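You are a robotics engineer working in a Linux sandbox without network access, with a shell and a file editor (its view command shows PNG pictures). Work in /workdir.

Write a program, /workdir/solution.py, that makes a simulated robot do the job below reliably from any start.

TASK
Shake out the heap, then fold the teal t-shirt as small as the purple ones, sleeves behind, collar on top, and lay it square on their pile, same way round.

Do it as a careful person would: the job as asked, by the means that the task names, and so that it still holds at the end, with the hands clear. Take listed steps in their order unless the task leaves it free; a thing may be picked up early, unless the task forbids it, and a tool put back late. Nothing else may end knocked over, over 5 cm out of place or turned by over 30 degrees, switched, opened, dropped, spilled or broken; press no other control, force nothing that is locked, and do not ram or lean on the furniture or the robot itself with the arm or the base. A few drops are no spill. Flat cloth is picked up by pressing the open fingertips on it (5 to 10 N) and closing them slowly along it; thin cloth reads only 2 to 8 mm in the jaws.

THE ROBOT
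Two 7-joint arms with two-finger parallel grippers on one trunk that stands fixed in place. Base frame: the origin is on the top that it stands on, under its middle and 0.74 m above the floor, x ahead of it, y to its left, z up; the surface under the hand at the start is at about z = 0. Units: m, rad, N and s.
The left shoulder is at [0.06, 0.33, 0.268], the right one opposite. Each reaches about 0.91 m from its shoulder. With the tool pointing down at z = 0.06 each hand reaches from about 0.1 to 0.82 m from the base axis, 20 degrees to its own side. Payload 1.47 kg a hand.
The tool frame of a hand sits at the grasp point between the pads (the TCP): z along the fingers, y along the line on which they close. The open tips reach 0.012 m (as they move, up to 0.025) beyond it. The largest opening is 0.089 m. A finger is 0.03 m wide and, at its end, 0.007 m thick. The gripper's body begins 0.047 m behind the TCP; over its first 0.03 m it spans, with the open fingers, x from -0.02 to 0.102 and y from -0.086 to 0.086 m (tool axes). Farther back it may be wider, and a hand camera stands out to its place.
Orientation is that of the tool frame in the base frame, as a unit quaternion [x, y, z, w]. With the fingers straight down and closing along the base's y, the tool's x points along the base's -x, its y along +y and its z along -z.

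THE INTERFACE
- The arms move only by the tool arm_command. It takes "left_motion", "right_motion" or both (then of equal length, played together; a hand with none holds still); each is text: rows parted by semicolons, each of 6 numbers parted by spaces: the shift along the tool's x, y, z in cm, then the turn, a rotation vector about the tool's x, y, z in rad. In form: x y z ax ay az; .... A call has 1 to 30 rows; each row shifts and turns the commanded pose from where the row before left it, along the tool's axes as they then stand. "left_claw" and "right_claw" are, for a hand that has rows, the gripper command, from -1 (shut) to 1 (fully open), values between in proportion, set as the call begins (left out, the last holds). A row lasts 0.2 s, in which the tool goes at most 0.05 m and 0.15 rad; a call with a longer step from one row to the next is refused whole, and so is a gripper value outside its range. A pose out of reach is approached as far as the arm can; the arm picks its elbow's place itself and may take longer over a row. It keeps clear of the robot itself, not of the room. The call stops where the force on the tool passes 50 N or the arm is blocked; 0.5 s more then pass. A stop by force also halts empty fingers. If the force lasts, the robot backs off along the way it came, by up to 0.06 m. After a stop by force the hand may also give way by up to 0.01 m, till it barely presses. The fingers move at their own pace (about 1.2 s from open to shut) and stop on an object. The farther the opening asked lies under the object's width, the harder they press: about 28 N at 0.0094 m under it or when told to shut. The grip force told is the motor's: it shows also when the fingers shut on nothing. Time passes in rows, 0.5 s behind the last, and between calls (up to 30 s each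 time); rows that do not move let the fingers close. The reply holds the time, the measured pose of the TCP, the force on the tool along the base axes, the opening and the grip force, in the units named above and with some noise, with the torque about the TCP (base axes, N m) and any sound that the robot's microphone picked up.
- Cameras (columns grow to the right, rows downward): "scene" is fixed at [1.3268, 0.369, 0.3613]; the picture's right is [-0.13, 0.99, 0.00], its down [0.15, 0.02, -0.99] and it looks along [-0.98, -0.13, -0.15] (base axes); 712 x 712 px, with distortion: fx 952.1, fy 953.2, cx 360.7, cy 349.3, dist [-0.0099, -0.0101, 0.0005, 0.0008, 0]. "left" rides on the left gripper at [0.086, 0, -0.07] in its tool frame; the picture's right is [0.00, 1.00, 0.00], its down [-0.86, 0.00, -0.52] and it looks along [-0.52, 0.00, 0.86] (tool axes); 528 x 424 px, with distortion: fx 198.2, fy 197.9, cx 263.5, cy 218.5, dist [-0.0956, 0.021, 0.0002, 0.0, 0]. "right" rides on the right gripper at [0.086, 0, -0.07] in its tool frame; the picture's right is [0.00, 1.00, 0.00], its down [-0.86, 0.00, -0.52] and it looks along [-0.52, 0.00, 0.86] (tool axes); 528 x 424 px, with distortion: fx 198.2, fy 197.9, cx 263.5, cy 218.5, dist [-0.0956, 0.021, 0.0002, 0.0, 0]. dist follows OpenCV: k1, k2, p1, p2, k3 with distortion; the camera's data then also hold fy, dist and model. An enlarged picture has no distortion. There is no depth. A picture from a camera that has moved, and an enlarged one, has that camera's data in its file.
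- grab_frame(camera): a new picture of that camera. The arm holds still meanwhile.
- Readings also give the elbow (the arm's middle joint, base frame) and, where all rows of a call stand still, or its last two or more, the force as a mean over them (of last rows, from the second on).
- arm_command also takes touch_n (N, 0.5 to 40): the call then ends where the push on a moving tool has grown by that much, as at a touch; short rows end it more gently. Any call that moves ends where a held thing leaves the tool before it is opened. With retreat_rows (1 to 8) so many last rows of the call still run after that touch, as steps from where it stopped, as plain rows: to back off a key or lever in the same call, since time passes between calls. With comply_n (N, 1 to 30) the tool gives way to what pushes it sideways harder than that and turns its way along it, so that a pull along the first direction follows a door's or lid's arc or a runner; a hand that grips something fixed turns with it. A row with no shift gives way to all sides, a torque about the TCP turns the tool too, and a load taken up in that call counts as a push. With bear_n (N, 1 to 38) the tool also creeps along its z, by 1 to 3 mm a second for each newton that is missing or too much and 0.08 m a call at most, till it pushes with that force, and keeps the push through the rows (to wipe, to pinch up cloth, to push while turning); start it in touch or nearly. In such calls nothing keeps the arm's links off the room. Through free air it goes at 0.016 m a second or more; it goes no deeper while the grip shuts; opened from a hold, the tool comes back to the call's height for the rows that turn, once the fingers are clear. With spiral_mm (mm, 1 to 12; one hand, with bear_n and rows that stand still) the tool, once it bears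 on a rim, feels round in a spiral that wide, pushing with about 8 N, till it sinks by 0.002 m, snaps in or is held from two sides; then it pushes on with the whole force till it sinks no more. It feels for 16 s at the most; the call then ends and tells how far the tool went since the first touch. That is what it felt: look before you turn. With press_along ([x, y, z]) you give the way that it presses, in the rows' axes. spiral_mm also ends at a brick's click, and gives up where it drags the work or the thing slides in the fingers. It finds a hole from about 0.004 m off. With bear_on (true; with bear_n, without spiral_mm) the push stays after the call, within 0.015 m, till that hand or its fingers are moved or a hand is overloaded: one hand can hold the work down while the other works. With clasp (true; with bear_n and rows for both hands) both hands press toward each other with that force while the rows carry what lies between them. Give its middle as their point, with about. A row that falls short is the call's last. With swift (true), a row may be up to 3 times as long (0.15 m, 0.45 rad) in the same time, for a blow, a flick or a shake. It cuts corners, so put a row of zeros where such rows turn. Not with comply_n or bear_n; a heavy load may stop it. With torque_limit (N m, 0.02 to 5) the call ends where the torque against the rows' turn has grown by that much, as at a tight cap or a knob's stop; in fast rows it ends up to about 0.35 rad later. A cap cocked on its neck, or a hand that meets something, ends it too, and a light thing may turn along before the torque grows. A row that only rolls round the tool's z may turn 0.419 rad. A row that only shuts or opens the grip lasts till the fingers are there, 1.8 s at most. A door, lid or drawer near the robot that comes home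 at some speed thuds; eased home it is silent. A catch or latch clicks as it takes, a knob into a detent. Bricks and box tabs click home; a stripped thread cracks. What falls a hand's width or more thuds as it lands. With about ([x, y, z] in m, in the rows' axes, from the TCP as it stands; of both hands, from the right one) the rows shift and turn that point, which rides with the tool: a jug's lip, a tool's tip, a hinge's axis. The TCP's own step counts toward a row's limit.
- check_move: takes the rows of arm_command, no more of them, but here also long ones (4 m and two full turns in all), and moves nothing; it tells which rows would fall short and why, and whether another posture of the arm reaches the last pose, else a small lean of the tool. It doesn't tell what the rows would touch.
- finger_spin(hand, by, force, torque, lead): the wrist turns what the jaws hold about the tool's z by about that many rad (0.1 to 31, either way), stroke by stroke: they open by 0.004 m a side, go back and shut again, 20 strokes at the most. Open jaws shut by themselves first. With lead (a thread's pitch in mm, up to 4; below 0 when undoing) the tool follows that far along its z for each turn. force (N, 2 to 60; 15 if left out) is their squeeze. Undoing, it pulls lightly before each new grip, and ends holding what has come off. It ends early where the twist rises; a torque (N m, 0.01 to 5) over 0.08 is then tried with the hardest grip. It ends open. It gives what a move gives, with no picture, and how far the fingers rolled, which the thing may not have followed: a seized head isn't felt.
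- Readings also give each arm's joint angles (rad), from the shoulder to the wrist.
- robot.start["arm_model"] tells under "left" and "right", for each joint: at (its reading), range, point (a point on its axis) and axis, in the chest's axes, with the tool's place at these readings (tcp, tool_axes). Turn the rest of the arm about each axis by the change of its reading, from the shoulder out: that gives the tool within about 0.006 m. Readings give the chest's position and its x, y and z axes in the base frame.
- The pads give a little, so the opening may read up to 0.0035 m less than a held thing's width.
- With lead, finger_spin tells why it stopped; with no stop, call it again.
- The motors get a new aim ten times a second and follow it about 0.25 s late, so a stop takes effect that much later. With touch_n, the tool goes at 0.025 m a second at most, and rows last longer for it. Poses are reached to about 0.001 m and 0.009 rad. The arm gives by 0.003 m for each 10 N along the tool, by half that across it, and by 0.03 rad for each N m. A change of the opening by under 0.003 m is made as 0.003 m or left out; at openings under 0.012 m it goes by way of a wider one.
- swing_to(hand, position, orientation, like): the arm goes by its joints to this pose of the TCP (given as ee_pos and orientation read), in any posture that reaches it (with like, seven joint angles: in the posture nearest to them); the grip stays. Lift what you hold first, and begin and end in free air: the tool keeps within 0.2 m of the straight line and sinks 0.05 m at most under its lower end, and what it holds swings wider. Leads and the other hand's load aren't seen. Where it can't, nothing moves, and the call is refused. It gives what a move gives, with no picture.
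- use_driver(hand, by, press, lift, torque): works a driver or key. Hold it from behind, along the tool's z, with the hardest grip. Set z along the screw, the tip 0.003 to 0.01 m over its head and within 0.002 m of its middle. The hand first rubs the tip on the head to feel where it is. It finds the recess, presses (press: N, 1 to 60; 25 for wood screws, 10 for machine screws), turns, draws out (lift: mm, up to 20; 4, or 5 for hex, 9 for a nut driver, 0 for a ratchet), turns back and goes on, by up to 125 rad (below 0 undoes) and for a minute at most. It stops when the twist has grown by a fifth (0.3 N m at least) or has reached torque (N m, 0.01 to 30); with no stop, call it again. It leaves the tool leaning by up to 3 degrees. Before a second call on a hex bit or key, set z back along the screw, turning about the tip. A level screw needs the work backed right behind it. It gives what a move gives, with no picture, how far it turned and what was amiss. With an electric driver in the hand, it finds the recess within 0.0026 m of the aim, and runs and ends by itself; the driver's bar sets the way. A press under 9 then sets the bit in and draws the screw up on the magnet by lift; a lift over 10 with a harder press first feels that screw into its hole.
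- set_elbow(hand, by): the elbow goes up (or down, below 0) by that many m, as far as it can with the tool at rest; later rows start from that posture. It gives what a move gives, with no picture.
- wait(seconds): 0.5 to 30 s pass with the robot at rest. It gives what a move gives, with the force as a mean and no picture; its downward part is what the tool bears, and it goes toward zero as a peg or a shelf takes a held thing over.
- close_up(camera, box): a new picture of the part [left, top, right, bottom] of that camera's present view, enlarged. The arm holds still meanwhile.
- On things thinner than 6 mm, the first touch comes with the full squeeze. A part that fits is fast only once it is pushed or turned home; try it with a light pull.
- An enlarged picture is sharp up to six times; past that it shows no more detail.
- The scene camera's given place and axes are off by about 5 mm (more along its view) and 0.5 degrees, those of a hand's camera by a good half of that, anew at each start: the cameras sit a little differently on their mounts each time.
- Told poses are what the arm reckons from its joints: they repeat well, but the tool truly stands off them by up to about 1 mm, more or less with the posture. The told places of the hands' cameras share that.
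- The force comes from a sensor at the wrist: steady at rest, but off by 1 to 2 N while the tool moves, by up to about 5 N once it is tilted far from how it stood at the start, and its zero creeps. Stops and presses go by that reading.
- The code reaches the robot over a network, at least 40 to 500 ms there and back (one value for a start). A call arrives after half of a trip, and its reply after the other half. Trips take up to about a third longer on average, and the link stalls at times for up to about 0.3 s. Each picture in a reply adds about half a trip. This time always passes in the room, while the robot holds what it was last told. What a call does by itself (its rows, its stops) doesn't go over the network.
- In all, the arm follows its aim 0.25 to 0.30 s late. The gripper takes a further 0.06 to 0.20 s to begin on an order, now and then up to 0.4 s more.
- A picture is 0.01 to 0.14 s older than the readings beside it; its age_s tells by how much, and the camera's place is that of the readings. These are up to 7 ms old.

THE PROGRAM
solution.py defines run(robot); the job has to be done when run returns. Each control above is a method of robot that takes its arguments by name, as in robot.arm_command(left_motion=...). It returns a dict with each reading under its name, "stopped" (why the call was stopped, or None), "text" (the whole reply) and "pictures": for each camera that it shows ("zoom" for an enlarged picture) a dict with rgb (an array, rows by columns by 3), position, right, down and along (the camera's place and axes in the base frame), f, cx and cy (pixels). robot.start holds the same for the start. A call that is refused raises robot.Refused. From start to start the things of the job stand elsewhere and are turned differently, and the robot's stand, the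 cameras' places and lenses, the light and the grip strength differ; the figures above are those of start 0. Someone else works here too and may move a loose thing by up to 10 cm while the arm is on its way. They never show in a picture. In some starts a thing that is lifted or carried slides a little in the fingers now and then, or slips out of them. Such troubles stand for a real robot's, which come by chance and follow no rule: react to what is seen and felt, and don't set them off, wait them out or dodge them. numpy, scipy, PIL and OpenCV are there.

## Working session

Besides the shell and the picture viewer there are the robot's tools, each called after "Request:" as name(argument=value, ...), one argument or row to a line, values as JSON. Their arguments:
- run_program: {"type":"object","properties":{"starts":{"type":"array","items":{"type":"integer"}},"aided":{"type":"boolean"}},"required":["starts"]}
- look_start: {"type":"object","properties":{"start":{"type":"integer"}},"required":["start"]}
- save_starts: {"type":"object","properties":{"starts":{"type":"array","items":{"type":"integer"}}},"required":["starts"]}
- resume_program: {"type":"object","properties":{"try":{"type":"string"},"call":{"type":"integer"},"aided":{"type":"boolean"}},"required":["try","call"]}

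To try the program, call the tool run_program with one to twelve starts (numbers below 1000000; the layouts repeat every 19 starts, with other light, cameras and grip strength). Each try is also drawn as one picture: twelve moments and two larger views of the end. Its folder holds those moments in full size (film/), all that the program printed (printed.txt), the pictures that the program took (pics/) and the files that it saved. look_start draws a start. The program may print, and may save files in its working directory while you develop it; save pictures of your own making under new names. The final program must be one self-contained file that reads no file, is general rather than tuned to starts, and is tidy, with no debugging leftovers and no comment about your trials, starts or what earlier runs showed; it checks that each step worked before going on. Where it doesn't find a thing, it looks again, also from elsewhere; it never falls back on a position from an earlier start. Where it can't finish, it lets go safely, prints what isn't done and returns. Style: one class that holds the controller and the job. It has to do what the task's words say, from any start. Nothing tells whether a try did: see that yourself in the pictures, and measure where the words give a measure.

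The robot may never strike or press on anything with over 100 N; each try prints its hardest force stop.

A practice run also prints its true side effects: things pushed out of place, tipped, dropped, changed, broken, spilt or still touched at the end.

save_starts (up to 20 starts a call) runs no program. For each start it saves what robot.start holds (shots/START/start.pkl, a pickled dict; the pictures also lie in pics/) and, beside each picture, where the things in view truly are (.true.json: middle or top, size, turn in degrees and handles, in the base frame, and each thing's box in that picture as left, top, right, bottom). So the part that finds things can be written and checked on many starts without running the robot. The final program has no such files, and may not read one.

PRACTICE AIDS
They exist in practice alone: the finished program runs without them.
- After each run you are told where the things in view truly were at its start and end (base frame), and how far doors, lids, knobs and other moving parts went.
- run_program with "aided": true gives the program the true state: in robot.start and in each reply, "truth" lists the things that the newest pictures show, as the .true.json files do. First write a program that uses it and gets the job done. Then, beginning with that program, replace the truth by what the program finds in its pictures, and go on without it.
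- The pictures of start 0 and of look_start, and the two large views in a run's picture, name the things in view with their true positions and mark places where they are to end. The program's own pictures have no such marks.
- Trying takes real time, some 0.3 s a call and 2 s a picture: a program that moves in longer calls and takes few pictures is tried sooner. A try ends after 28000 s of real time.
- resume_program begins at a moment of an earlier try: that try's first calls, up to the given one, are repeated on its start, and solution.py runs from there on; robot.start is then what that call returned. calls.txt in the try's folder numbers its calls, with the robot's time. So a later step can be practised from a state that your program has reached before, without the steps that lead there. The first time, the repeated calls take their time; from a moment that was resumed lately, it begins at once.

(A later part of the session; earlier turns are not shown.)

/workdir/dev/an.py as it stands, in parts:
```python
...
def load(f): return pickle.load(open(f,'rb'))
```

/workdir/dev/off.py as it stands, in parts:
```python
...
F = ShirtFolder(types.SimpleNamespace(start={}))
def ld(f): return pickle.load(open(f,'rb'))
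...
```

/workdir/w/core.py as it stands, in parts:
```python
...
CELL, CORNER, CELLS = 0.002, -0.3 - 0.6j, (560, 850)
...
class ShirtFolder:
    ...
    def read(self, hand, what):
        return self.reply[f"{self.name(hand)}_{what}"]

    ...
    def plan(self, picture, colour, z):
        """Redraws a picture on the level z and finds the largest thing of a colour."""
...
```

```bash
cd /workdir/w; cat d_job.py
```

```text
    # ---------------------------------------------------------------- opening the heap

    def trail(self, hand):
        """Lifts the shirt that one hand holds, shakes it and trails it over the table, so that it lies at length."""
        way = (((0.4 + 0.62j, 0.56, 40), (0.38 + 0.78j, 0.52, 50), (0.37 + 0.57j, 0.22, 30), (0.36 + 0.39j, 0.08, 10),
                (0.35 + 0.3j, 0.04, 0)),
               ((0.42 + 0.3j, 0.56, 50), (0.36 + 0.42j, 0.4, 60), (0.35 + 0.3j, 0.08, 60)))[hand]
        top, *down = ({hand: Pose(xy, z, deg(yaw))} for xy, z, yaw in way)
        start = self.pose(hand)
        self.move({hand: start._replace(z=np.clip(start.z + 0.12, 0.15, 0.5))}, top, pace=0.075)
        self.shake()
        self.move(*down, pace=0.06)
        self.last, self.dragged_to = "drag", self.pose(hand).xy
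        self.release({hand: -0.025j})

    def drag(self, grip):
        self.pinch({MAIN: (self.pinch_pose(MAIN, *grip), grip.inward)})
        self.trail(MAIN)

    def take_off_pile(self):
        """Lifts the shirt straight off the pile and lays it on the table."""
        points = self.look_on_pile().points
        xy = points[np.argmin(abs(points - self.pile.middle))]
        pose = self.pinch_pose(AID, xy, 1j)._replace(z=PILE_Z + TOUCH_Z + 0.012)
        self.pinch({AID: (pose, 1j)})
        self.move({AID: pose._replace(z=0.45)})
        self.trail(AID)

    def spread(self, grips, span, end, angle, tuck=0j):
        """Lifts the shirt with both hands, shakes it out and lays it down while the hands come in.

        The helping hand ends at end, with the main hand span away in the direction angle.
        """
        up = np.pi / 2
        line = up + wrap(np.angle(grips[MAIN].xy - grips[AID].xy) - up)
        twist = {h: 0.6 * wrap(line + np.pi * (h == MAIN) - np.angle(grip.inward)) for h, grip in grips.items()}
        spin = {h: (line - angle - twist[h]) / 2 - deg(30) * (h == AID) for h in grips}
        self.pinch({h: (self.pinch_pose(h, *grip, spin[h]), grip.inward) for h, grip in grips.items()})
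        start = {h: self.pose(h) for h in grips}

        def both(xy, z, direction, width=None):
            places = {AID: xy, MAIN: xy + (width or span) * cis(direction)}
            yaws = {h: start[h].yaw + twist[h] + direction - line for h in places}
            yaws[AID] = np.clip(yaws[AID], deg(-70), deg(105))
            yaws[MAIN] = np.clip(yaws[MAIN], deg(-95), deg(165))
            return {h: Pose(places[h], z, yaws[h], self.shy(h, places[h])) for h in places}

        hang, gap = 0.48 + 0.3j, min(self.gap() + 0.035, span)
        self.move({h: Pose(pose.xy + 0.04 * (pose.xy.real < 0.4), 0.12, pose.yaw) for h, pose in start.items()},
                  both((start[AID].xy + hang - 0.5j * gap) / 2 + 0.05, 0.3, (line + up) / 2, gap - 0.015),
                  both(hang - 0.5j * gap, 0.52, up, gap), pace=0.075)
        if gap < span - 0.01:
            with suppress(RuntimeError):        # the hands part till the cloth is taut
                self.move(both(hang - 0.5j * span, 0.52, up), touch_n=6)
            span = self.gap()
        self.shake()
        far = 0.645 + 0.25j
        self.move(both(0.64 + 0.22j, 0.38, up), both(far, 0.11, up), pace=0.075)
        bend = end + 0.26 * cis(angle - up)
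        self.move(*(both((1 - k) ** 2 * far + 2 * k * (1 - k) * bend + k * k * end, 0.036 + 0.074 * (1 - k) ** 3,
                         up + (angle - up) * min(k / 0.75, 1)) for k in (0.25, 0.5, 0.75, 1)))
        if tuck:
            self.arc(self.pose(MAIN).xy + tuck)
        self.release({AID: -0.02 * cis(angle), MAIN: 0.025 * unit(tuck or cis(angle))})

    @staticmethod
    def shy(hand, xy):
        """The lean that keeps a low hand's wrist away from the main arm's shoulder."""
        to_base = BASE[MAIN] - xy
        return unit(to_base) * np.clip(((0.33, 0.25)[hand] - abs(to_base)) / WRIST, 0, 0.5)

    def can_take(self, aid, main):
        """Whether the two hands can pinch these places together."""
        return (aid is not None and main is not None
                and abs(aid.xy - BASE[AID]) < FAR and abs(aid.xy - BASE[MAIN]) > 0.2
                and all(self.inside(g.xy) > 0.012 and self.beside_board(g.xy) > 0.02 for g in (aid, main))
                and abs(main.xy - BASE[MAIN]) > 0.26 and abs(main.xy - aid.xy) > 0.2
                and main.xy.imag > aid.xy.imag - 0.12)

    def spread_by_side(self, plan, fit, side):
        """Spreads the shirt by a sleeve and the hem corner below it, if both lie free."""
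        tip, corner = (self.free_corner(plan, fit, on_side(point, side)) for point in (TIP, HEM))
        if tip is None or self.covered(fit, on_side(HEM, side)):
            return False
        for height in (0.02, 0.045, 0.07):
            point = on_side(HEM + height, side)
            flat = along(point - MIDDLE, fit.normal) < fit.offset - 0.045
            hem = self.edge_grip(plan, fit, point, 1j * side) if flat else corner
            if self.can_take(tip, hem):
                self.last = "side"
                self.spread({AID: tip, MAIN: hem}, abs(TIP - HEM - height) - 0.005, 0.17 + 0.255j, deg(112))
                return True
        return False

    def spread_by_ends(self, near, far, span, kind):
        """Spreads the shirt by two opposite corners, if the hands can take them."""
        if not self.can_take(near, far):
            return False
        self.last = kind
        self.spread({AID: near, MAIN: far}, span, 0.28 + 0.29j, deg(121))
        return True

    def open_further(self):
        """One step from a heap toward a shirt that lies open; tells whether it is there."""
        plan = self.look()
        last, self.last = self.last, None
        clear = plan._replace(points=plan.points[(abs(plan.points - BASE[MAIN]) > 0.25)
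                                                 & (self.beside_board(plan.points) > 0.04)
                                                 & (self.inside(plan.points) > 0.005)])
        if self.beside_board(plan.points.mean()) < 0 or len(clear.points) < 100:
            self.take_off_pile()
            return False
        if last == "drag":
            far = self.far_end(plan, self.dragged_to)
            near = self.far_end(plan, far.xy)
            length = abs(far.xy - near.xy)
            if length < 0.4 or not self.spread_by_ends(near, far, min(length - 0.01, 0.48), "ends"):
                self.drag(far)
            return False
        fit = self.fit_creased(plan)
        if fit.score > 0.85:
            if any(self.spread_by_side(plan, fit, side) for side in (1, -1)):
                return True
            tips = [self.free_corner(plan, fit, on_side(TIP, side)) for side in (1, -1)]
            if last != "sleeves" and any(self.spread_by_ends(*tips[::k], 0.46, "sleeves") for k in (1, -1)):
                return False
            tips = [tip for tip in tips if tip and abs(tip.xy - BASE[MAIN]) > 0.27]
            if tips:
                self.drag(min(tips, key=lambda tip: tip.xy.imag))
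                return False
        self.drag(self.far_end(clear, plan.points.mean()))
        return False

    # ---------------------------------------------------------------- folding

    def fit_hem(self, plan, fit, toward):
        """How the pattern lies round the far hem corner, with the side seam running from there toward a point."""
        corner = self.corner(plan, fit.origin + fit.axis * HEM, fit.axis * cis(deg(135)), 0.15)
        if corner is None:
            raise RuntimeError("the hem is not where it belongs")
        return Fit(corner.xy - unit(toward - corner.xy) * HEM, unit(toward - corner.xy))

    def survey(self):
        """Finds the shirt lying with its far side open.

        Returns a plan, how the pattern lies round the collar and round the far hem corner, and whether that is flat.
        """
        plan = self.look()
        guesses = (Fit(plan.points.mean() - axis * (MIDDLE + 0.02j), axis) for axis in cis(deg([-55, -75])))
        top = max((self.fit_outline(plan, guess, FAR_TOP) for guess in guesses), key=lambda fit: fit.score)
        if top.score < 0.87:
            raise RuntimeError("the shirt does not lie open")
        armpit = top.origin + top.axis * ARMPIT
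        hem = self.fit_hem(plan, top, armpit)
        missing = abs(ARMPIT - HEM) - abs(armpit - hem.origin - hem.axis * HEM)
        hem = self.fit_outline(plan, hem, FAR_FOOT)
        return plan, top, hem, missing < 0.018 and hem.score > 0.8

    def near_edge(self, plan, fit, height):
        """Where the shirt's near edge is, across the pattern, at this height over the hem."""
        return along(self.border(plan, fit.origin + fit.axis * height, -1j * fit.axis) - fit.origin, 1j * fit.axis)

    def fold_first_side(self):
        """Lifts the shirt by the line of a side fold, so that this side hangs down behind it.

        The shirt comes down turned over, with the fold toward the robot; this is repeated till it lies on its face.
        """
        plan, top, hem, flat = self.survey()
        face_up = self.print_area(plan) > 0.0006
        for _ in range(6):
            folding, face_up = face_up and flat, not face_up
            point = SHOULDER if folding else NEAR_NECK
            grips = {AID: self.edge_grip(plan, top, point, 1), MAIN: self.edge_grip(plan, hem, HEM + 0.02, 1j)}
            if not self.can_take(grips[AID], grips[MAIN]):
                break
            landing = (0.32 + 0.315j, deg(140), 0.09 * cis(deg(44))) if folding else (0.26 + 0.28j, deg(120))
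            self.spread(grips, abs(point - HEM - 0.02) - 0.02, *landing)
            plan, top, hem, flat = self.survey()
            near = self.near_edge(plan, top, 0.36), self.near_edge(plan, hem, 0.05)
            if folding and flat and abs(near[0] + WIDTH / 2) < 0.02 and abs(near[1] + WIDTH / 2) < 0.025:
                return plan, top, hem
        raise RuntimeError("the first side is not folded straight")

    def arc(self, end, twist=0.0):
        """Carries the held edge over to end, low enough not to pull on the cloth that stays."""
        start = self.pose(MAIN)
        turns = np.linspace(0, np.pi, 9)[1:]
        self.move(*({MAIN: Pose(start.xy + k * (end - start.xy), start.z + k * (0.036 - start.z) + rise,
                                start.yaw + k * twist)} for k, rise in
                    zip((1 - np.cos(turns)) / 2, (0.4 * abs(end - start.xy) + 0.01) * np.sin(turns))))

    def turn_in(self, grip, end, outward):
        """Folds an edge over to end, where it is to point outward."""
        self.pinch({MAIN: (self.pinch_pose(MAIN, *grip, deg(-20)), grip.inward)})
        self.arc(end, np.angle(outward / grip.inward))
        self.release({MAIN: 0.025 * outward})

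    def fold_second_side(self, plan, top, hem):
        """Folds the far side in, first the sleeve and then the hem; returns how the strip lies."""
        near = self.near_edge(plan, top, 0.36), self.near_edge(plan, hem, 0.05)
        foot = hem.origin + hem.axis * 1j * near[1]
        axis = unit(top.origin + top.axis * complex(0.36, near[0]) - foot)
        width = 0.75 * WIDTH - near[0] / 2
        crease = foot + 1j * width * axis

        def mirrored(fit, point):
            return crease + axis * np.conj((fit.origin + fit.axis * point - crease) / axis)

        cuff, outward = np.linspace(TIP, CUFF, 11)[2:-1], -1j * unit(CUFF - TIP)
        cuff = cuff[min(np.count_nonzero(self.inside(top.origin + top.axis * cuff) < 0.015), len(cuff) - 1)]
        self.turn_in(self.edge_grip(plan, top, cuff, outward),
                     mirrored(top, cuff - outward * PINCH / 2) + 0.026j * axis, axis * np.conj(outward))
        plan = self.look()
        moved = self.fit_hem(plan, hem, crease + axis * (ARMPIT.real - 0.02j))
        self.turn_in(self.edge_grip(plan, moved, HEM + 0.02, 1j),
                     hem.origin + hem.axis * (0.015 + 0.02j), -1j * axis)
        plan = self.look()
        strip = self.fit_outline(plan, Fit(foot + 0.5j * width * axis, axis),
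                                 OUTLINE.real + 1j * np.clip(OUTLINE.imag, -WIDTH / 2, WIDTH / 2))
        if strip.score < 0.65:
            raise RuntimeError("the sides are not folded in")
        return plan, strip

    def take_end(self, plan, middle, axis, sides, bite):
        """Pinches the end of the folded shirt that axis points to, with both hands side by side.

        Returns the point of the middle line between the hands, and a maker of poses that carry this point.
        """
        spots = {}
        for h, side in sides.items():
            xy = self.border(plan, middle + 1j * side * axis, axis) + (0.018 - bite) / 2 * axis
            yaw = self.heading(h, xy) + wrap(np.angle(1j * axis) - self.heading(h, xy))
            lean = deg(APART[h]) * 1j * axis
            radial = self.within_reach(h, Pose(xy, TOUCH_Z, yaw, lean)).lean - lean
            spots[h] = Pose(xy, TOUCH_Z, yaw, lean + 1.3 * abs(radial) * 1j * axis), -axis
        self.pinch(spots, bite + 0.018, 0.5)
        start = {h: self.pose(h) for h in spots}
        here = middle + axis * np.mean([along(pose.xy - middle, axis) for pose in start.values()])
        offsets = {h: (pose.xy - here) / axis for h, pose in start.items()}

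        def both(xy, z, direction=axis, lean=0.0, flip=1.0):
            places = {h: xy + direction * complex(flip * offset.real, offset.imag) for h, offset in offsets.items()}
            shy = max(self.shy(AID, places[AID] - 0.025j * direction),
                      self.shy(MAIN, places[MAIN] + (0.03j - WRIST * lean) * direction), key=abs)
            return {h: Pose(place, z, min(start[h].yaw + np.angle(direction / axis), self.heading(h, place) + deg(160)),
                            direction * (lean + deg(APART[h]) * 1j) + shy) for h, place in places.items()}

        return here, both

    def fold_in_half(self, plan, strip):
        """Takes both shoulders, draws the strip into reach, short of the board, and lays the collar on the hem."""
        axis = strip.axis
        hems = strip.origin + axis * np.arange(0.04, 0.35, 0.005)
        reach = abs(hems - axis * (0.02 + 0.075j) - BASE[AID])
        room = ((self.inside(hems + axis * (MIDDLE + 0.5j * WIDTH)) > 0.015)
                & (np.minimum(*(self.beside_board(hems + axis * (MIDDLE + 0.012 + y)) for y in (-0.08j, 0.08j))) > 0.02))
        hem = hems[np.argmax((reach < 0.7) | ((reach < FAR - 0.01) & ~room))]
        here, both = self.take_end(plan, strip.origin + axis * 0.3, axis, {AID: -0.07, MAIN: 0.07}, 0.026)
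        length = along(here - strip.origin, axis)
        end = NECK.real - length - 0.055
        self.move(both(here + 0.02 * axis, 0.07), both(hem + (length - 0.02) * axis, 0.11))
        self.move(*(both(hem + forward * axis, z, flip=flip) for forward, z, flip in
                    ((0.29, 0.18, 0.5), (0.18, 0.19, 0), (0.09, 0.15, -1), (end + 0.02, 0.09, -1), (end, 0.045, -1))))
        self.release({h: -0.03 * axis for h in (AID, MAIN)})
        self.park(AID)

    def lay_on_pile(self, toward_crease):
        """Takes the folded shirt by its crease and draws it onto the pile."""
        self.find_pile()
        pile, way = self.pile[:2]
        plan = self.look()
        packet = self.packet(plan, self.is_teal)
        axis = toward_crease * cis(wrap(np.angle(packet.way / toward_crease), np.pi / 2))
        if abs(packet.size - self.pile.size) > 0.06 or not packet.picture:
            raise RuntimeError("the shirt is not folded to size")
        across = along(plan.points - packet.middle, 1j * axis)[along(plan.points - packet.middle, axis) > 0.07]
        centre, half = (across.max() + across.min()) / 2, max(np.ptp(across) / 2 - 0.022, 0.066)
        here, both = self.take_end(plan, packet.middle + 1j * centre * axis, axis, {AID: -half, MAIN: half}, 0.042)
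        self.move(both(here - 0.02 * axis, 0.1), both(here - 0.08 * axis, 0.22),
                  both(here - 0.1 * axis, 0.33), both(pile + 0.02 * way, 0.34, way, -0.15))
        self.move(both(pile - 0.1 * way, 0.31, way, -0.3), both(pile - 0.1 * way, 0.245, way, -0.3))
        self.move(*(both(pile + forward * way, PILE_Z + z, way, lean) for forward, z, lean in
                    ((-0.045, 0.155, -0.3), (0.01, 0.105, -0.3), (0.055, 0.068, -0.3), (0.091, 0.042, -0.4))))
        self.release({h: 0.04 * way for h in (AID, MAIN)})

    def flaws(self):
        """By how much the shirt on the pile misses its edges and its size, sticks out, and has its print aside."""
        plan = self.look_on_pile()
        local, half = (plan.points - self.pile.middle) / self.pile.way, self.pile.size / 2
        ends = [along(local, way) for way in (1, -1, 1j, -1j)]
        over = np.array([end.max() for end in ends]) - [half.real, half.real, half.imag, half.imag]
        out = [end.max() - np.sort(end)[-400] for end in ends]
        packet = self.packet(plan, self.is_teal)
        picture = (packet.middle + packet.way * packet.picture - self.pile.middle) / self.pile.way - self.pile.picture
        return over, over[::2] + over[1::2], np.array(out), picture

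    # ---------------------------------------------------------------- the job

    def recover(self):
        """Frees both hands; cloth that hangs from one of them is first laid down on the table."""
        hanging = [h for h in sorted(self.holding) if self.read(h, "width") > EMPTY and self.pose(h).z > 0.05]
        self.holding, self.last = set(hanging[:1]), None
        for hand in {AID, MAIN} - self.holding:
            with suppress(RuntimeError, self.robot.Refused):
                self.release({hand: 0j})
                if hanging:
                    self.swing(hand, PARK[hand])
        for hand in hanging[:1]:
            try:
                self.trail(hand)
            except (RuntimeError, self.robot.Refused):
                with suppress(RuntimeError, self.robot.Refused):
                    self.release({hand: 0j})

    def step(self):
        """Does the next thing that the shirt needs; tells whether the job is done."""
        if self.pile is None:
            self.find_pile()
        if not self.open_further():
            return False
        plan, strip = self.fold_second_side(*self.fold_first_side())
        self.fold_in_half(plan, strip)
        self.lay_on_pile(strip.axis)
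        over, size, out, picture = self.flaws()
        return max(*abs(over), *abs(size), *out, abs(picture) - 0.01) < 0.02

    def run(self):
        done = False
        while not done and self.reply["time"] < PATIENCE:
            try:
                done = self.step()
            except (RuntimeError, self.robot.Refused):
                self.recover()
        for hand in (AID, MAIN):
            with suppress(RuntimeError, self.robot.Refused):
                self.park(hand)
        if not done:
            print("Not done: the teal t-shirt does not lie neatly folded on the pile.")


def run(robot):
    ShirtFolder(robot).run()
```

```bash
cd /workdir/w; cat tail.py; for f in x1.py x5.py x7.py fake.py lg.sh sub.py; do echo "== $f"; cat $f; done; cat ../tmp/ends.py; cat ../tmp/seq.py
```

```text
# ======================= dev tail
import pickle, time, traceback, builtins, os
np.set_printoptions(precision=3, suppress=True, linewidth=170)
DRY = globals().get("DRY", False)
_log = None if DRY else open("log.txt", "a")
def log(*a): builtins.print(*a, file=_log, flush=True)
def fmt(x):
    if isinstance(x, Plan): return "plan"
    if isinstance(x, Grip): return "G(%s in%.0f)" % (fmt(x.xy), np.degrees(np.angle(x.inward)))
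    if isinstance(x, Fit): return "Fit(O=%s th=%.0f n=%.0f off=%.3f sc=%.3f)" % (fmt(x.origin), np.degrees(np.angle(x.axis)), np.degrees(np.angle(x.normal)), x.offset, x.score)
    if isinstance(x, Pose): return "(%.3f,%.3f,%.3f y%.0f l%.0f@%.0f)" % (x.xy.real, x.xy.imag, x.z, np.degrees(x.yaw), np.degrees(abs(x.lean)), np.degrees(np.angle(x.lean)))
    if isinstance(x, complex): return "(%.3f,%.3f)" % (x.real, x.imag)
    if isinstance(x, float): return "%.3f" % x
    if isinstance(x, dict): return "{" + " ".join("%s:%s" % (k, fmt(v)) for k, v in x.items()) + "}"
    if isinstance(x, (list, tuple)): return "[" + " ".join(fmt(v) for v in x) + "]"
    if isinstance(x, np.ndarray) and x.size > 8: return "arr%s" % (x.shape,)
    return str(x)
class Spy:
    def __init__(s, robot): s.r = robot; s.start = robot.start; s.Refused = robot.Refused; s.n = 0; s.t0 = time.time(); s.last = robot.start; s.k = 0
    def __getattr__(s, name):
        def f(**a):
            try: r = getattr(s.r, name)(**a)
            except s.Refused as e: log("  REFUSED", name, str(e)[:300]); raise
            s.n += 1
            if "left_ee_pos" in r: s.last = r
            hs = [h for h in ("left", "right") if h + "_motion" in a or a.get("hand") == h]
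            for h in hs:
                log("  #%d t=%.1f/%.0f %s %s p=%s F=%s w=%.4f e=%s q=%s" % (s.n, r["time"], time.time() - s.t0, name[:3], h[0], np.array(r[h + "_ee_pos"]), np.round(r[h + "_contact_force"], 1), r[h + "_width"], np.round(r[h + "_elbow"], 2), np.round(r[h + "_joint angles"], 1)))
            if r.get("stopped"): log("  STOPPED", r["stopped"])
            if name in ("close_up", "grab_frame"):
                pic = next(iter(r["pictures"].values())); s.k += 1
                if not DRY: pickle.dump(dict(pic=pic, truth=r.get("truth"), n=s.n, cam=a["camera"], read={k: v for k, v in s.last.items() if k not in ("pictures", "text")}), open("v_%02d.pkl" % s.k, "wb"))
                t = [o for o in r.get("truth") or [] if "teal" in o["name"]]
                log("  #%d PIC v_%02d %s" % (s.n, s.k, a["camera"]), {k: t[0][k] for k in ("own_corners", "neck", "top_z", "lies_open")} if t else "")
            return r
        return f
def trace(name, ret=False):
    f = getattr(ShirtFolder, name)
    def g(self, *a, **k):
        if not ret: log(">", name, fmt(list(a)), fmt(k) if k else "")
        try: r = f(self, *a, **k)
        except (RuntimeError, self.robot.Refused) as e: log("! %s failed: %s" % (name, str(e)[:200])); raise
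        if ret: log("=", name, fmt(r))
        return r
    setattr(ShirtFolder, name, g)
for _n in "drag trail spread fold_first_side fold_second_side fold_in_half lay_on_pile take_off_pile recover pinch".split():
    if hasattr(ShirtFolder, _n): trace(_n)
for _n in "fit_creased fit_outline packet flaws near_edge print_area survey".split(): trace(_n, True)
def main(f): f.run()

FLAGS = set()
def FLAG(n): return n in FLAGS
== x1.py
def main(f):
    f.run()
    f.robot.close_up(camera="scene", box=[0, 380, 360, 640])
== x5.py
PATIENCE = 560
_flaws = ShirtFolder.flaws
def _f(self):
    r = _flaws(self)
    self.robot.close_up(camera="scene", box=[0, 380, 360, 640])
    if self.reply["time"] > 330: return np.zeros(4), np.zeros(2), np.zeros(4), 0j
    return r
ShirtFolder.flaws = _f
def main(f): f.run()
== x7.py
def snaps(f):
    f.robot.close_up(camera="scene", box=[0, 230, 330, 560])
    f.robot.grab_frame(camera="left")
def main(f):
    f.pile = Packet(0.302 - 0.044j, unit(0.985 - 0.175j), 0.233 + 0.192j, 0.056 - 0.005j)
    f.find_pile = lambda: None
    move = f.move; n = [0]
    def mv(*a, **k):
        move(*a, **k)
        if len(a) == 4 and not n[0]: n[0] = 1; snaps(f)
    f.move = mv
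    f.lay_on_pile(cis(deg(-47)))
    f.flaws()
    f.robot.close_up(camera="scene", box=[0, 380, 360, 640])
== fake.py
# kinematic dry run: python3 w/fake.py START pkl pkl ...   (pictures handed out in order)
import sys, pickle, numpy as np, os
from scipy.spatial.transform import Rotation as Rot
exec(open('/workdir/dev/kin.py').read())
class Refused(Exception): pass
class Out(BaseException): pass
class Fake:
    Refused = Refused
    def __init__(s, start, pics):
        s.start = pickle.load(open('/workdir/shots/%d/start.pkl' % start, 'rb')); s.pics = pics
        s.k = {h: Kin(s.start, h) for h in ('left', 'right')}
        s.st = dict(s.start, stopped=None); s.q = {h: np.array(s.start['arm_model'][h]['at']) for h in s.k}
    def put(s, h):
        tp, tR, pts, _ = s.k[h].fk(s.q[h])
        s.st[h + '_ee_pos'] = list(tp); s.st[h + '_orientation'] = list(Rot.from_matrix(tR).as_quat()); s.st[h + '_joint angles'] = list(s.q[h]); s.st[h + '_elbow'] = list(pts[3])
    def arm_command(s, **a):
        n = 0
        for h in s.k:
            if h + '_motion' not in a: continue
            p, R, _, _ = s.k[h].fk(s.q[h]); ex = 9; worst = 0; dqm = 0
            rows = a[h + '_motion'].split(';'); n = len(rows); assert n <= 30
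            for r in rows:
                v = np.array(r.split(), float); m = 3 if a.get('swift') else 1
                assert np.linalg.norm(v[:3]) <= 5 * m + 1e-3, v
                assert np.linalg.norm(v[3:]) <= 0.15 * m + 1e-4, v
                p = p + R @ v[:3] / 100; R = R @ Rot.from_rotvec(v[3:]).as_matrix()
                q, e = s.k[h].ik(s.q[h], p, R); dqm = max(dqm, abs(q - s.q[h]).max()); s.q[h] = q; worst = max(worst, e)
                pts = s.k[h].fk(q)[2]; ex = min(ex, pts[2][0], pts[3][0])
            s.put(h)
            if h + '_claw' in a: s.st[h + '_width'] = max(0.003, (a[h + '_claw'] + 1) / 2 * 0.089)
            if ex < -0.12 or worst > 0.003 or dqm > 0.6: print('      !!!! [%s rows %d minelbowx %.2f err %.3f dq %.2f]' % (h, n, ex, worst, dqm))
        s.st['time'] += 0.2 * n + 0.65
        return dict(s.st)
    def swing_to(s, hand, position, orientation, like=None):
        q, e = s.k[hand].ik(like, np.array(position), Rot.from_quat(orientation).as_matrix(), 100); s.q[hand] = q; s.put(hand); s.st['time'] += 2
        if e > 0.003: print('      !!!! swing err', e)
        return dict(s.st)
    def close_up(s, camera, box):
        if not s.pics: raise Out()
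        return dict(s.st, pictures={'zoom': pickle.load(open('/workdir/' + s.pics.pop(0), 'rb'))['pic']})
    def grab_frame(s, camera): return dict(s.st, pictures={camera: s.start['pictures'][camera]})
    def wait(s, seconds): return dict(s.st)
if __name__ == '__main__':
    os.makedirs('/tmp/dry', exist_ok=True); os.chdir('/tmp/dry')
    G = {'DRY': True}; exec(open('/workdir/solution.py').read(), G)
    try: G['run'](Fake(int(sys.argv[1]), sys.argv[2:]))
    except Out: print('out of pictures')
== lg.sh
#!/bin/bash
# compact summary of a run's logs: lg.sh RUN [starts...]
r=$1; shift; ds=""; if [ $# = 0 ]; then ds=$(ls -d runs/${r}_start* | sort -V); else for k in "$@"; do ds="$ds runs/${r}_start$k"; done; fi
for d in $ds; do echo -n "=== ${d#runs/}: "; python3 - $d/log.txt <<'P'
import sys,re
o=[];ex=9;t=0;rt=0
for l in open(sys.argv[1]):
    m=re.search(r' t=([\d.]+)/(\d+).* e=\[ *(-?[\d.]+)',l)
    if m: t=m[1]; rt=m[2]; ex=min(ex,float(m[3])); continue
    m=re.match(r'  #(\d+) PIC v_(\d+)',l)
    if m: o.append('| v%s#%s'%(m[2],m[1])); continue
    m=re.match(r'= fit_(creased|outline) .*th=(\S+) .*sc=(\S+?)\)',l)
    if m:
        if (m[1]=='outline' and float(m[3])<0.87 or 'FOLD_SECOND_SIDE' in o[-6:]) or (m[1]!='outline' and float(m[3])>0.8): o.append('%s(%s %.2f)'%(m[1][0],m[2],float(m[3])))
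        continue
    m=re.match(r'= (shows_print|print_area|near_edge) (\S+)',l)
    if m: o.append({'s':'p','p':'p','n':'n'}[m[1][0]]+m[2][:6]); continue
    m=re.match(r'= survey .*?th=(\S+) .*?sc=(\S+?)\).*th=(\S+) .*sc=(\S+?)\) (\w+)',l)
    if m: o.append('S(%s %.2f %s %.2f %s)'%(m[1],float(m[2]),m[3],float(m[4]),'flat' if m[5]=='True' else 'ROLL')); continue
    if l.startswith('= flaws'): o.append('\n   '+l.strip()+'\n'); continue
    m=re.match(r'> (\w+)',l)
    if m:
        n={'spread_by_side':'side?','spread_by_shoulder':'sh?','spread':'SPREAD','drag':'DRAG','pinch':'','trail':'','smooth':'sm'}.get(m[1],m[1].upper())
        if n: o.append(n)
        continue
    if l.startswith('!'):
        x='!'+l.split(':',1)[1].strip()[:70]
        if x not in o[-1:]: o.append(x)
    elif l.startswith(('FLAGS','*')) or 'Error' in l: o.append(l.strip()[:150])
    elif 'REFUSED' in l: o.append('REF')
print('t=%s/%s elbow %.2f'%(t,rt,ex),' '.join(o))
P
done
== sub.py
def sub(fn, a, b):
    fn='/workdir/w/'+fn; s=open(fn).read(); assert s.count(a)==1, (fn, s.count(a), a); open(fn,'w').write(s.replace(a,b))
def between(fn, a, b, new):
    fn='/workdir/w/'+fn; s=open(fn).read(); i=s.index(a); j=s.index(b,i+1) if b else len(s); open(fn,'w').write(s[:i]+new+s[j:])
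# pictures of the shirt on the pile, in the pile's true frame
exec(open('/workdir/dev/off.py').read())
sys.path.insert(0,'/workdir/dev'); from mont import mont
def view(d,mid,way,z,W=300,half=0.17):
    plan=F.plan(d['pic'],F.is_teal,z)
    g=np.add.outer(np.linspace(-half,half,W),1j*np.linspace(-half,half,W)); p=(mid+way*g-CORNER)/CELL
    pic=d['pic']; P=np.stack([(mid+way*g).real,(mid+way*g).imag,np.full(g.shape,z)],-1)-pic['position']
    x,y,dp=P@np.array(pic['right']),P@np.array(pic['down']),P@np.array(pic['along'])
    im=cv2.remap(pic['rgb'],(pic['cx']+pic['f']*x/dp).astype('f'),(pic['cy']+pic['f']*y/dp).astype('f'),cv2.INTER_LINEAR)
    gm=np.median(plan.rgb[plan.mask][:,1]); o=np.clip((im[:,:,::-1]*130./gm-110)*1.7+110,0,255).astype(np.uint8).copy()
    return o,lambda q:(int(((q-mid)/way).imag/half*W/2+W/2),int(((q-mid)/way).real/half*W/2+W/2))
if __name__=='__main__':
  ims=[]
  for run in sys.argv[1:]:
    for dd in sorted(glob.glob('runs/%s_start*'%run),key=lambda s:int(s.split('start')[1])):
      last=None
      for l in open(dd+'/log.txt'):
        m=re.search(r'PIC (v_\d+)',l)
        if m: last=dd+'/'+m[1]+'.pkl'
        if l.startswith('= flaws'):
            d=ld(last); pl=[o for o in d['truth'] if 'purple' in o['name']]; pl=max(pl,key=lambda o:o['centre'][2]); mid=complex(*pl['centre'][:2]); way=cis(deg(pl['yaw']-90))
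            o,px=view(d,mid,way,0.06); t=teal_truth(d)
            cv2.rectangle(o,px(mid-way*(0.1145+0.0945j)),px(mid+way*(0.1145+0.0945j)),(255,255,255),1)
            for c in t['own_corners']+[t['neck']]: cv2.circle(o,px(complex(*c[:2])),3,(0,0,255),1)
            cv2.putText(o,nm(last)+' top %.3f'%t['top_z'],(3,13),0,0.45,(0,255,255),1); ims.append(o)
  mont(ims,'/workdir/tmp/a.jpg',6,300,300)
# Q, sleeve, strip, packet and pile pictures of each attempt, turned upright
exec(open('/workdir/tmp/ends.py').read().split("if __name__")[0])
def attempts(run):
    for dd in sorted(glob.glob('runs/%s_start*'%run),key=lambda s:int(s.split('start')[1])):
        pics=[]; cur=None
        for l in open(dd+'/log.txt'):
            m=re.search(r'PIC (v_\d+)',l)
            if m:
                pics.append(dd+'/'+m[1]+'.pkl')
                if cur: cur['p'].append(pics[-1])
            if l.startswith('> fold_second_side'): cur=dict(p=[pics[-1]],dd=dd)
            if cur and l.startswith('> fold_in_half'):
                m=re.search(r'O=\((\S+?),(\S+?)\) th=(\S+)',l); cur['O']=complex(float(m[1]),float(m[2])); cur['ax']=cis(deg(float(m[3])))
            if cur and l.startswith('= flaws'): cur['fl']=l; yield cur; cur=None
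            if l.startswith('> recover'): cur=None
def tile(f,mid,way,z,half,W,rect=None):
    d=ld(f); o,px=view(d,mid,way,z,W,half); t=teal_truth(d) if d['truth'] else None
    if rect: cv2.rectangle(o,px(mid-way*rect),px(mid+way*rect),(255,255,255),1)
    for c in (t['own_corners']+[t['neck']] if t else []): cv2.circle(o,px(complex(*c[:2])),3,(0,0,255),1)
    cv2.putText(o,nm(f),(3,13),0,0.45,(0,255,255),1); return o
if __name__=='__main__':
    ims=[]; A=list(attempts(sys.argv[1]))[int(sys.argv[2]):int(sys.argv[3])]; W=380
    for a in A:
        mid=a['O']+a['ax']*0.215
        for f in a['p'][:3]: ims.append(tile(f,mid,-a['ax'],0.008,0.26,W,0.215+0.087j))
        pk=F.packet(F.plan(ld(a['p'][-2])['pic'],F.is_teal,0.012),F.is_teal); print(nm(a['p'][-2]),np.round(pk.size,3),a['fl'].strip())
        ims.append(tile(a['p'][-2],pk.middle,a['ax'],0.012,0.26,W,0.1145+0.0945j))
        d=ld(a['p'][-1]); pl=max([o for o in d['truth'] if 'purple' in o['name']],key=lambda o:o['centre'][2])
        ims.append(tile(a['p'][-1],complex(*pl['centre'][:2]),cis(deg(pl['yaw']-90)),0.06,0.26,W,0.1145+0.0945j))
    mont(ims,'/workdir/tmp/a.jpg',5,W,W)
```

```bash
cd /workdir; cat dev/off.py; cat tmp/site.py | head -40; ls runs | tail -20; head -30 runs/025_start16/log.txt | cut -c1-170
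```

```text
import pickle, glob, re, sys, types
exec(open('/workdir/w/core.py').read())
np.set_printoptions(precision=3, suppress=True, linewidth=170)
F = ShirtFolder(types.SimpleNamespace(start={}))
def ld(f): return pickle.load(open(f,'rb'))
def teal_truth(d): return [o for o in d['truth'] or [] if 'teal' in o['name']][0]
def after(run, key, nth=1):
    """pictures that come nth after a log line that starts with key"""
    for d in sorted(glob.glob('/workdir/runs/%s_start*' % run), key=lambda s:int(s.split('start')[1])):
        c=None
        for l in open(d+'/log.txt'):
            if re.match(key,l): c=0
            m=re.search(r'PIC (v_\d+)',l)
            if m and c is not None:
                c+=1
                if c==nth: yield d+'/'+m[1]+'.pkl'; c=None
def nm(f): return f.split('runs/')[1].replace('start','s').replace('.pkl','')
exec(open('/workdir/dev/off.py').read())
for s in range(19):
    st=pickle.load(open('shots/%d/start.pkl'%s,'rb')); o=[]
    for c in ('scene','left','right'):
        p=F.plan(st['pictures'][c],F.is_teal,0.02).points; o.append('%s %d %s'%(c,len(p),np.round(p.mean(),2) if len(p) else ''))
    print(s,o,np.round(st['left_ee_pos'],2),np.round(st['right_ee_pos'],2))
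print(np.round(st['arm_model']['left']['range'],2).tolist())
import os
ims=[]
for s,c in ((17,'left'),(17,'right'),(17,'scene'),(7,'scene')):
    st=pickle.load(open('shots/%d/start.pkl'%s,'rb')); p=F.plan(st['pictures'][c],F.is_teal,0.0); o=p.rgb[:,:,::-1].copy()
    for x in np.arange(-0.2,0.81,0.1):
        for y in np.arange(-0.5,1.1,0.1): cv2.drawMarker(o,(int((y+0.6)/CELL),int((x+0.3)/CELL)),(255,255,255) if abs(x)>0.01 and abs(y)>0.01 else (0,0,255),cv2.MARKER_CROSS,5)
    ims.append(o[:,:650])
d=ld('runs/028_start16/v_03.pkl'); ims.append(F.plan(d['pic'],F.is_teal,0.0).rgb[:,:650,::-1].copy())
d=ld('runs/025_start16/v_02.pkl'); ims.append(F.plan(d['pic'],F.is_teal,0.0).rgb[:,:650,::-1].copy())
for o in ims[-2:]: cv2.drawMarker(o,(300,150),(0,0,255),cv2.MARKER_CROSS,15)
cv2.imwrite('tmp/a.jpg',np.vstack([np.hstack(ims[:3]),np.hstack(ims[3:])]))
023_start6
023_start8
023_start9
024_start6
025_start0
025_start1
025_start12
025_start13
025_start14
025_start15
025_start16
025_start18
025_start2
025_start3
025_start4
025_start5
026_start16
027_start16
028_start16
029_start16
  #1 t=3.8/4 swi l p=[0.25  0.75  0.349] F=[-0.7  0.  -0.2] w=0.0889 e=[0.07 0.37 0.56] q=[-0.7 -0.1 -0.5  1.8 -0.   1.4 -0. ]
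  #2 t=7.3/6 swi r p=[0.35 0.03 0.34] F=[0.7 0.  0.7] w=0.0889 e=[ 0.04 -0.33  0.57] q=[ 0.7 -0.2  0.2  2.   0.1  1.1 -0. ]
  #3 PIC v_01 right {'own_corners': [[0.314, 0.361, 0.001], [0.312, 0.413, 0.001], [0.32, 0.515, 0.003], [0.391, 0.36, 0.001]], 'neck': [0.326, 0.434, 0.05], 'top_z': 0.1
= packet [(0.303,-0.045) (0.982,-0.187) (0.213,0.183) (0.056,-0.006)]
  #4 t=9.5/11 swi r p=[ 0.3   -0.045  0.339] F=[ 0.1 -0.1  0.2] w=0.0889 e=[-0.03 -0.39  0.55] q=[ 0.7 -0.5  0.1  2.3  0.1  1.2 -0.1]
  #5 PIC v_02 right {'own_corners': [[0.314, 0.361, 0.001], [0.312, 0.413, 0.001], [0.32, 0.515, 0.003], [0.391, 0.36, 0.001]], 'neck': [0.326, 0.434, 0.05], 'top_z': 0.1
= packet [(0.305,-0.045) (0.984,-0.179) (0.217,0.180) (0.056,-0.004)]
  #6 t=12.3/14 swi r p=[ 0.399 -0.1    0.35 ] F=[0. 0. 0.] w=0.0889 e=[ 0.04 -0.33  0.56] q=[ 0.4 -0.2  0.2  1.9  0.   1.4 -0. ]
  #7 t=14.8/17 swi l p=[0.32 0.5  0.45] F=[-0.4  0.2 -0.1] w=0.0889 e=[-0.06  0.27  0.53] q=[-0.5 -0.6 -0.   2.  -0.   1.6  0. ]
  #8 PIC v_03 left {'own_corners': [[0.314, 0.361, 0.001], [0.312, 0.413, 0.001], [0.32, 0.515, 0.003], [0.391, 0.36, 0.001]], 'neck': [0.326, 0.434, 0.05], 'top_z': 0.11
= fit_creased Fit(O=(0.199,0.416) th=-47 n=-90 off=0.001 sc=0.578)
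> drag [G((0.317,0.511) in-109)] 
> pinch [{0:[(0.317,0.511,0.033 y-19 l0@0) (-0.333,-0.943)]}] 
  #9 t=18.2/22 swi l p=[0.317 0.51  0.133] F=[-0.3  0.2 -0.2] w=0.0889 e=[-0.04  0.36  0.55] q=[-0.  -0.5 -0.6  2.7 -0.3  0.9 -0.7]
  #10 t=19.9/30 arm l p=[0.317 0.51  0.033] F=[-0.4  0.3  0.6] w=0.0356 e=[0.08 0.36 0.56] q=[ 0.1 -0.1 -0.7  2.8 -0.2  0.4 -0.8]
  #11 t=21.3/48 arm l p=[0.318 0.511 0.029] F=[-1.7  0.   6.8] w=0.0360 e=[0.08 0.36 0.56] q=[ 0.1 -0.1 -0.8  2.8 -0.1  0.4 -0.9]
  #12 t=23.2/77 arm l p=[0.312 0.495 0.029] F=[-0.3  1.8  7.4] w=0.0032 e=[0.07 0.36 0.56] q=[ 0.1 -0.1 -0.7  2.8 -0.2  0.4 -0.8]
> trail [0] 
  #13 t=27.6/140 arm l p=[0.401 0.619 0.556] F=[-0.2  0.6 -0.6] w=0.0032 e=[0.06 0.36 0.57] q=[-0.1 -0.1 -0.5  1.3 -0.1  1.7  0. ]
  #14 t=30.3/170 arm l p=[0.399 0.62  0.558] F=[-0.4  0.6 -0.4] w=0.0032 e=[0.06 0.36 0.56] q=[-0.1 -0.1 -0.5  1.3 -0.1  1.7  0. ]
  #15 t=35.3/230 arm l p=[0.352 0.299 0.039] F=[-0.4  0.7  0.1] w=0.0029 e=[0.07 0.34 0.57] q=[ 0.3 -0.2 -0.2  2.9 -0.1  0.4  0.1]
  #16 t=36.8/247 arm l p=[0.352 0.299 0.039] F=[-0.4  0.3  0.1] w=0.0248 e=[0.07 0.34 0.57] q=[ 0.3 -0.2 -0.2  2.9 -0.1  0.4  0.1]
  #17 t=37.8/266 arm l p=[0.352 0.274 0.043] F=[-0.4  0.2  0.2] w=0.0252 e=[0.06 0.33 0.57] q=[ 0.3 -0.2 -0.1  2.9 -0.   0.4  0.2]
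  #18 t=39.8/289 arm l p=[0.352 0.273 0.127] F=[-0.4  0.2  0. ] w=0.0248 e=[-0.01  0.36  0.56] q=[ 0.3 -0.4 -0.1  2.8 -0.1  0.8  0.2]
  #19 t=41.8/291 swi l p=[0.32 0.5  0.45] F=[-1.1  0.2 -0.4] w=0.0248 e=[-0.06  0.27  0.53] q=[-0.5 -0.7 -0.   2.  -0.   1.6  0. ]
  #20 t=43.9/297 arm l p=[0.32  0.5   0.449] F=[-0.3  0.1  0.2] w=0.0889 e=[-0.06  0.27  0.53] q=[-0.5 -0.7 -0.   2.  -0.   1.6  0. ]
  #21 PIC v_04 left {'own_corners': [[0.405, 0.751, 0.002], [0.292, 0.618, 0.001], [0.347, 0.299, 0.013], [0.45, 0.669, 0.01]], 'neck': [0.455, 0.488, 0.002], 'top_z': 0.
> spread [{1:G((0.355,0.285) in91) 0:G((0.399,0.765) in-87)} 0.472 (0.280,0.290) 2.112] 
> pinch [{1:[(0.355,0.285,0.033 y1 l12@1) (-0.024,1.000)] 0:[(0.399,0.765,0.033 y3 l0@0) (0.052,-0.999)]}] 
  #22 t=46.8/301 swi l p=[0.399 0.765 0.133] F=[-0.1  0.6 -0.2] w=0.0889 e=[0.16 0.45 0.52] q=[-0.9  0.4 -0.   1.8  0.   0.9 -0.9]
```

```bash
cd /workdir; cat > tmp/edge.py <<'E'
exec(open('/workdir/dev/off.py').read())
ims=[]
def tile(pic,side=1):
    F.side=side; p=F.plan(pic,F.is_teal,0.0); o=p.rgb[:,:,::-1].copy()
    for x in np.arange(-0.2,0.81,0.1):
        for y in np.arange(-0.5,1.1,0.1): cv2.drawMarker(o,(int((y+0.6)/CELL),int((x+0.3)/CELL)),(255,255,255) if abs(x)>0.01 and abs(y)>0.01 else (0,0,255),cv2.MARKER_CROSS,7)
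    return cv2.resize(o[100:,200:],None,fx=0.7,fy=0.7,interpolation=cv2.INTER_AREA)
for s in (0,1,2,3,4,5,12,13): ims.append(tile(ld('runs/025_start%d/v_03.pkl'%s)['pic']))
for s,c,sd in ((17,'right',-1),(17,'scene',-1),(7,'left',1),(7,'scene',1)):
    st=pickle.load(open('shots/%d/start.pkl'%s,'rb')); ims.append(tile(st['pictures'][c],sd))
cv2.imwrite('tmp/a.jpg',np.vstack([np.hstack(ims[k:k+4]) for k in (0,4,8)]))
E
python3 tmp/edge.py
```

```text
(no output)
```

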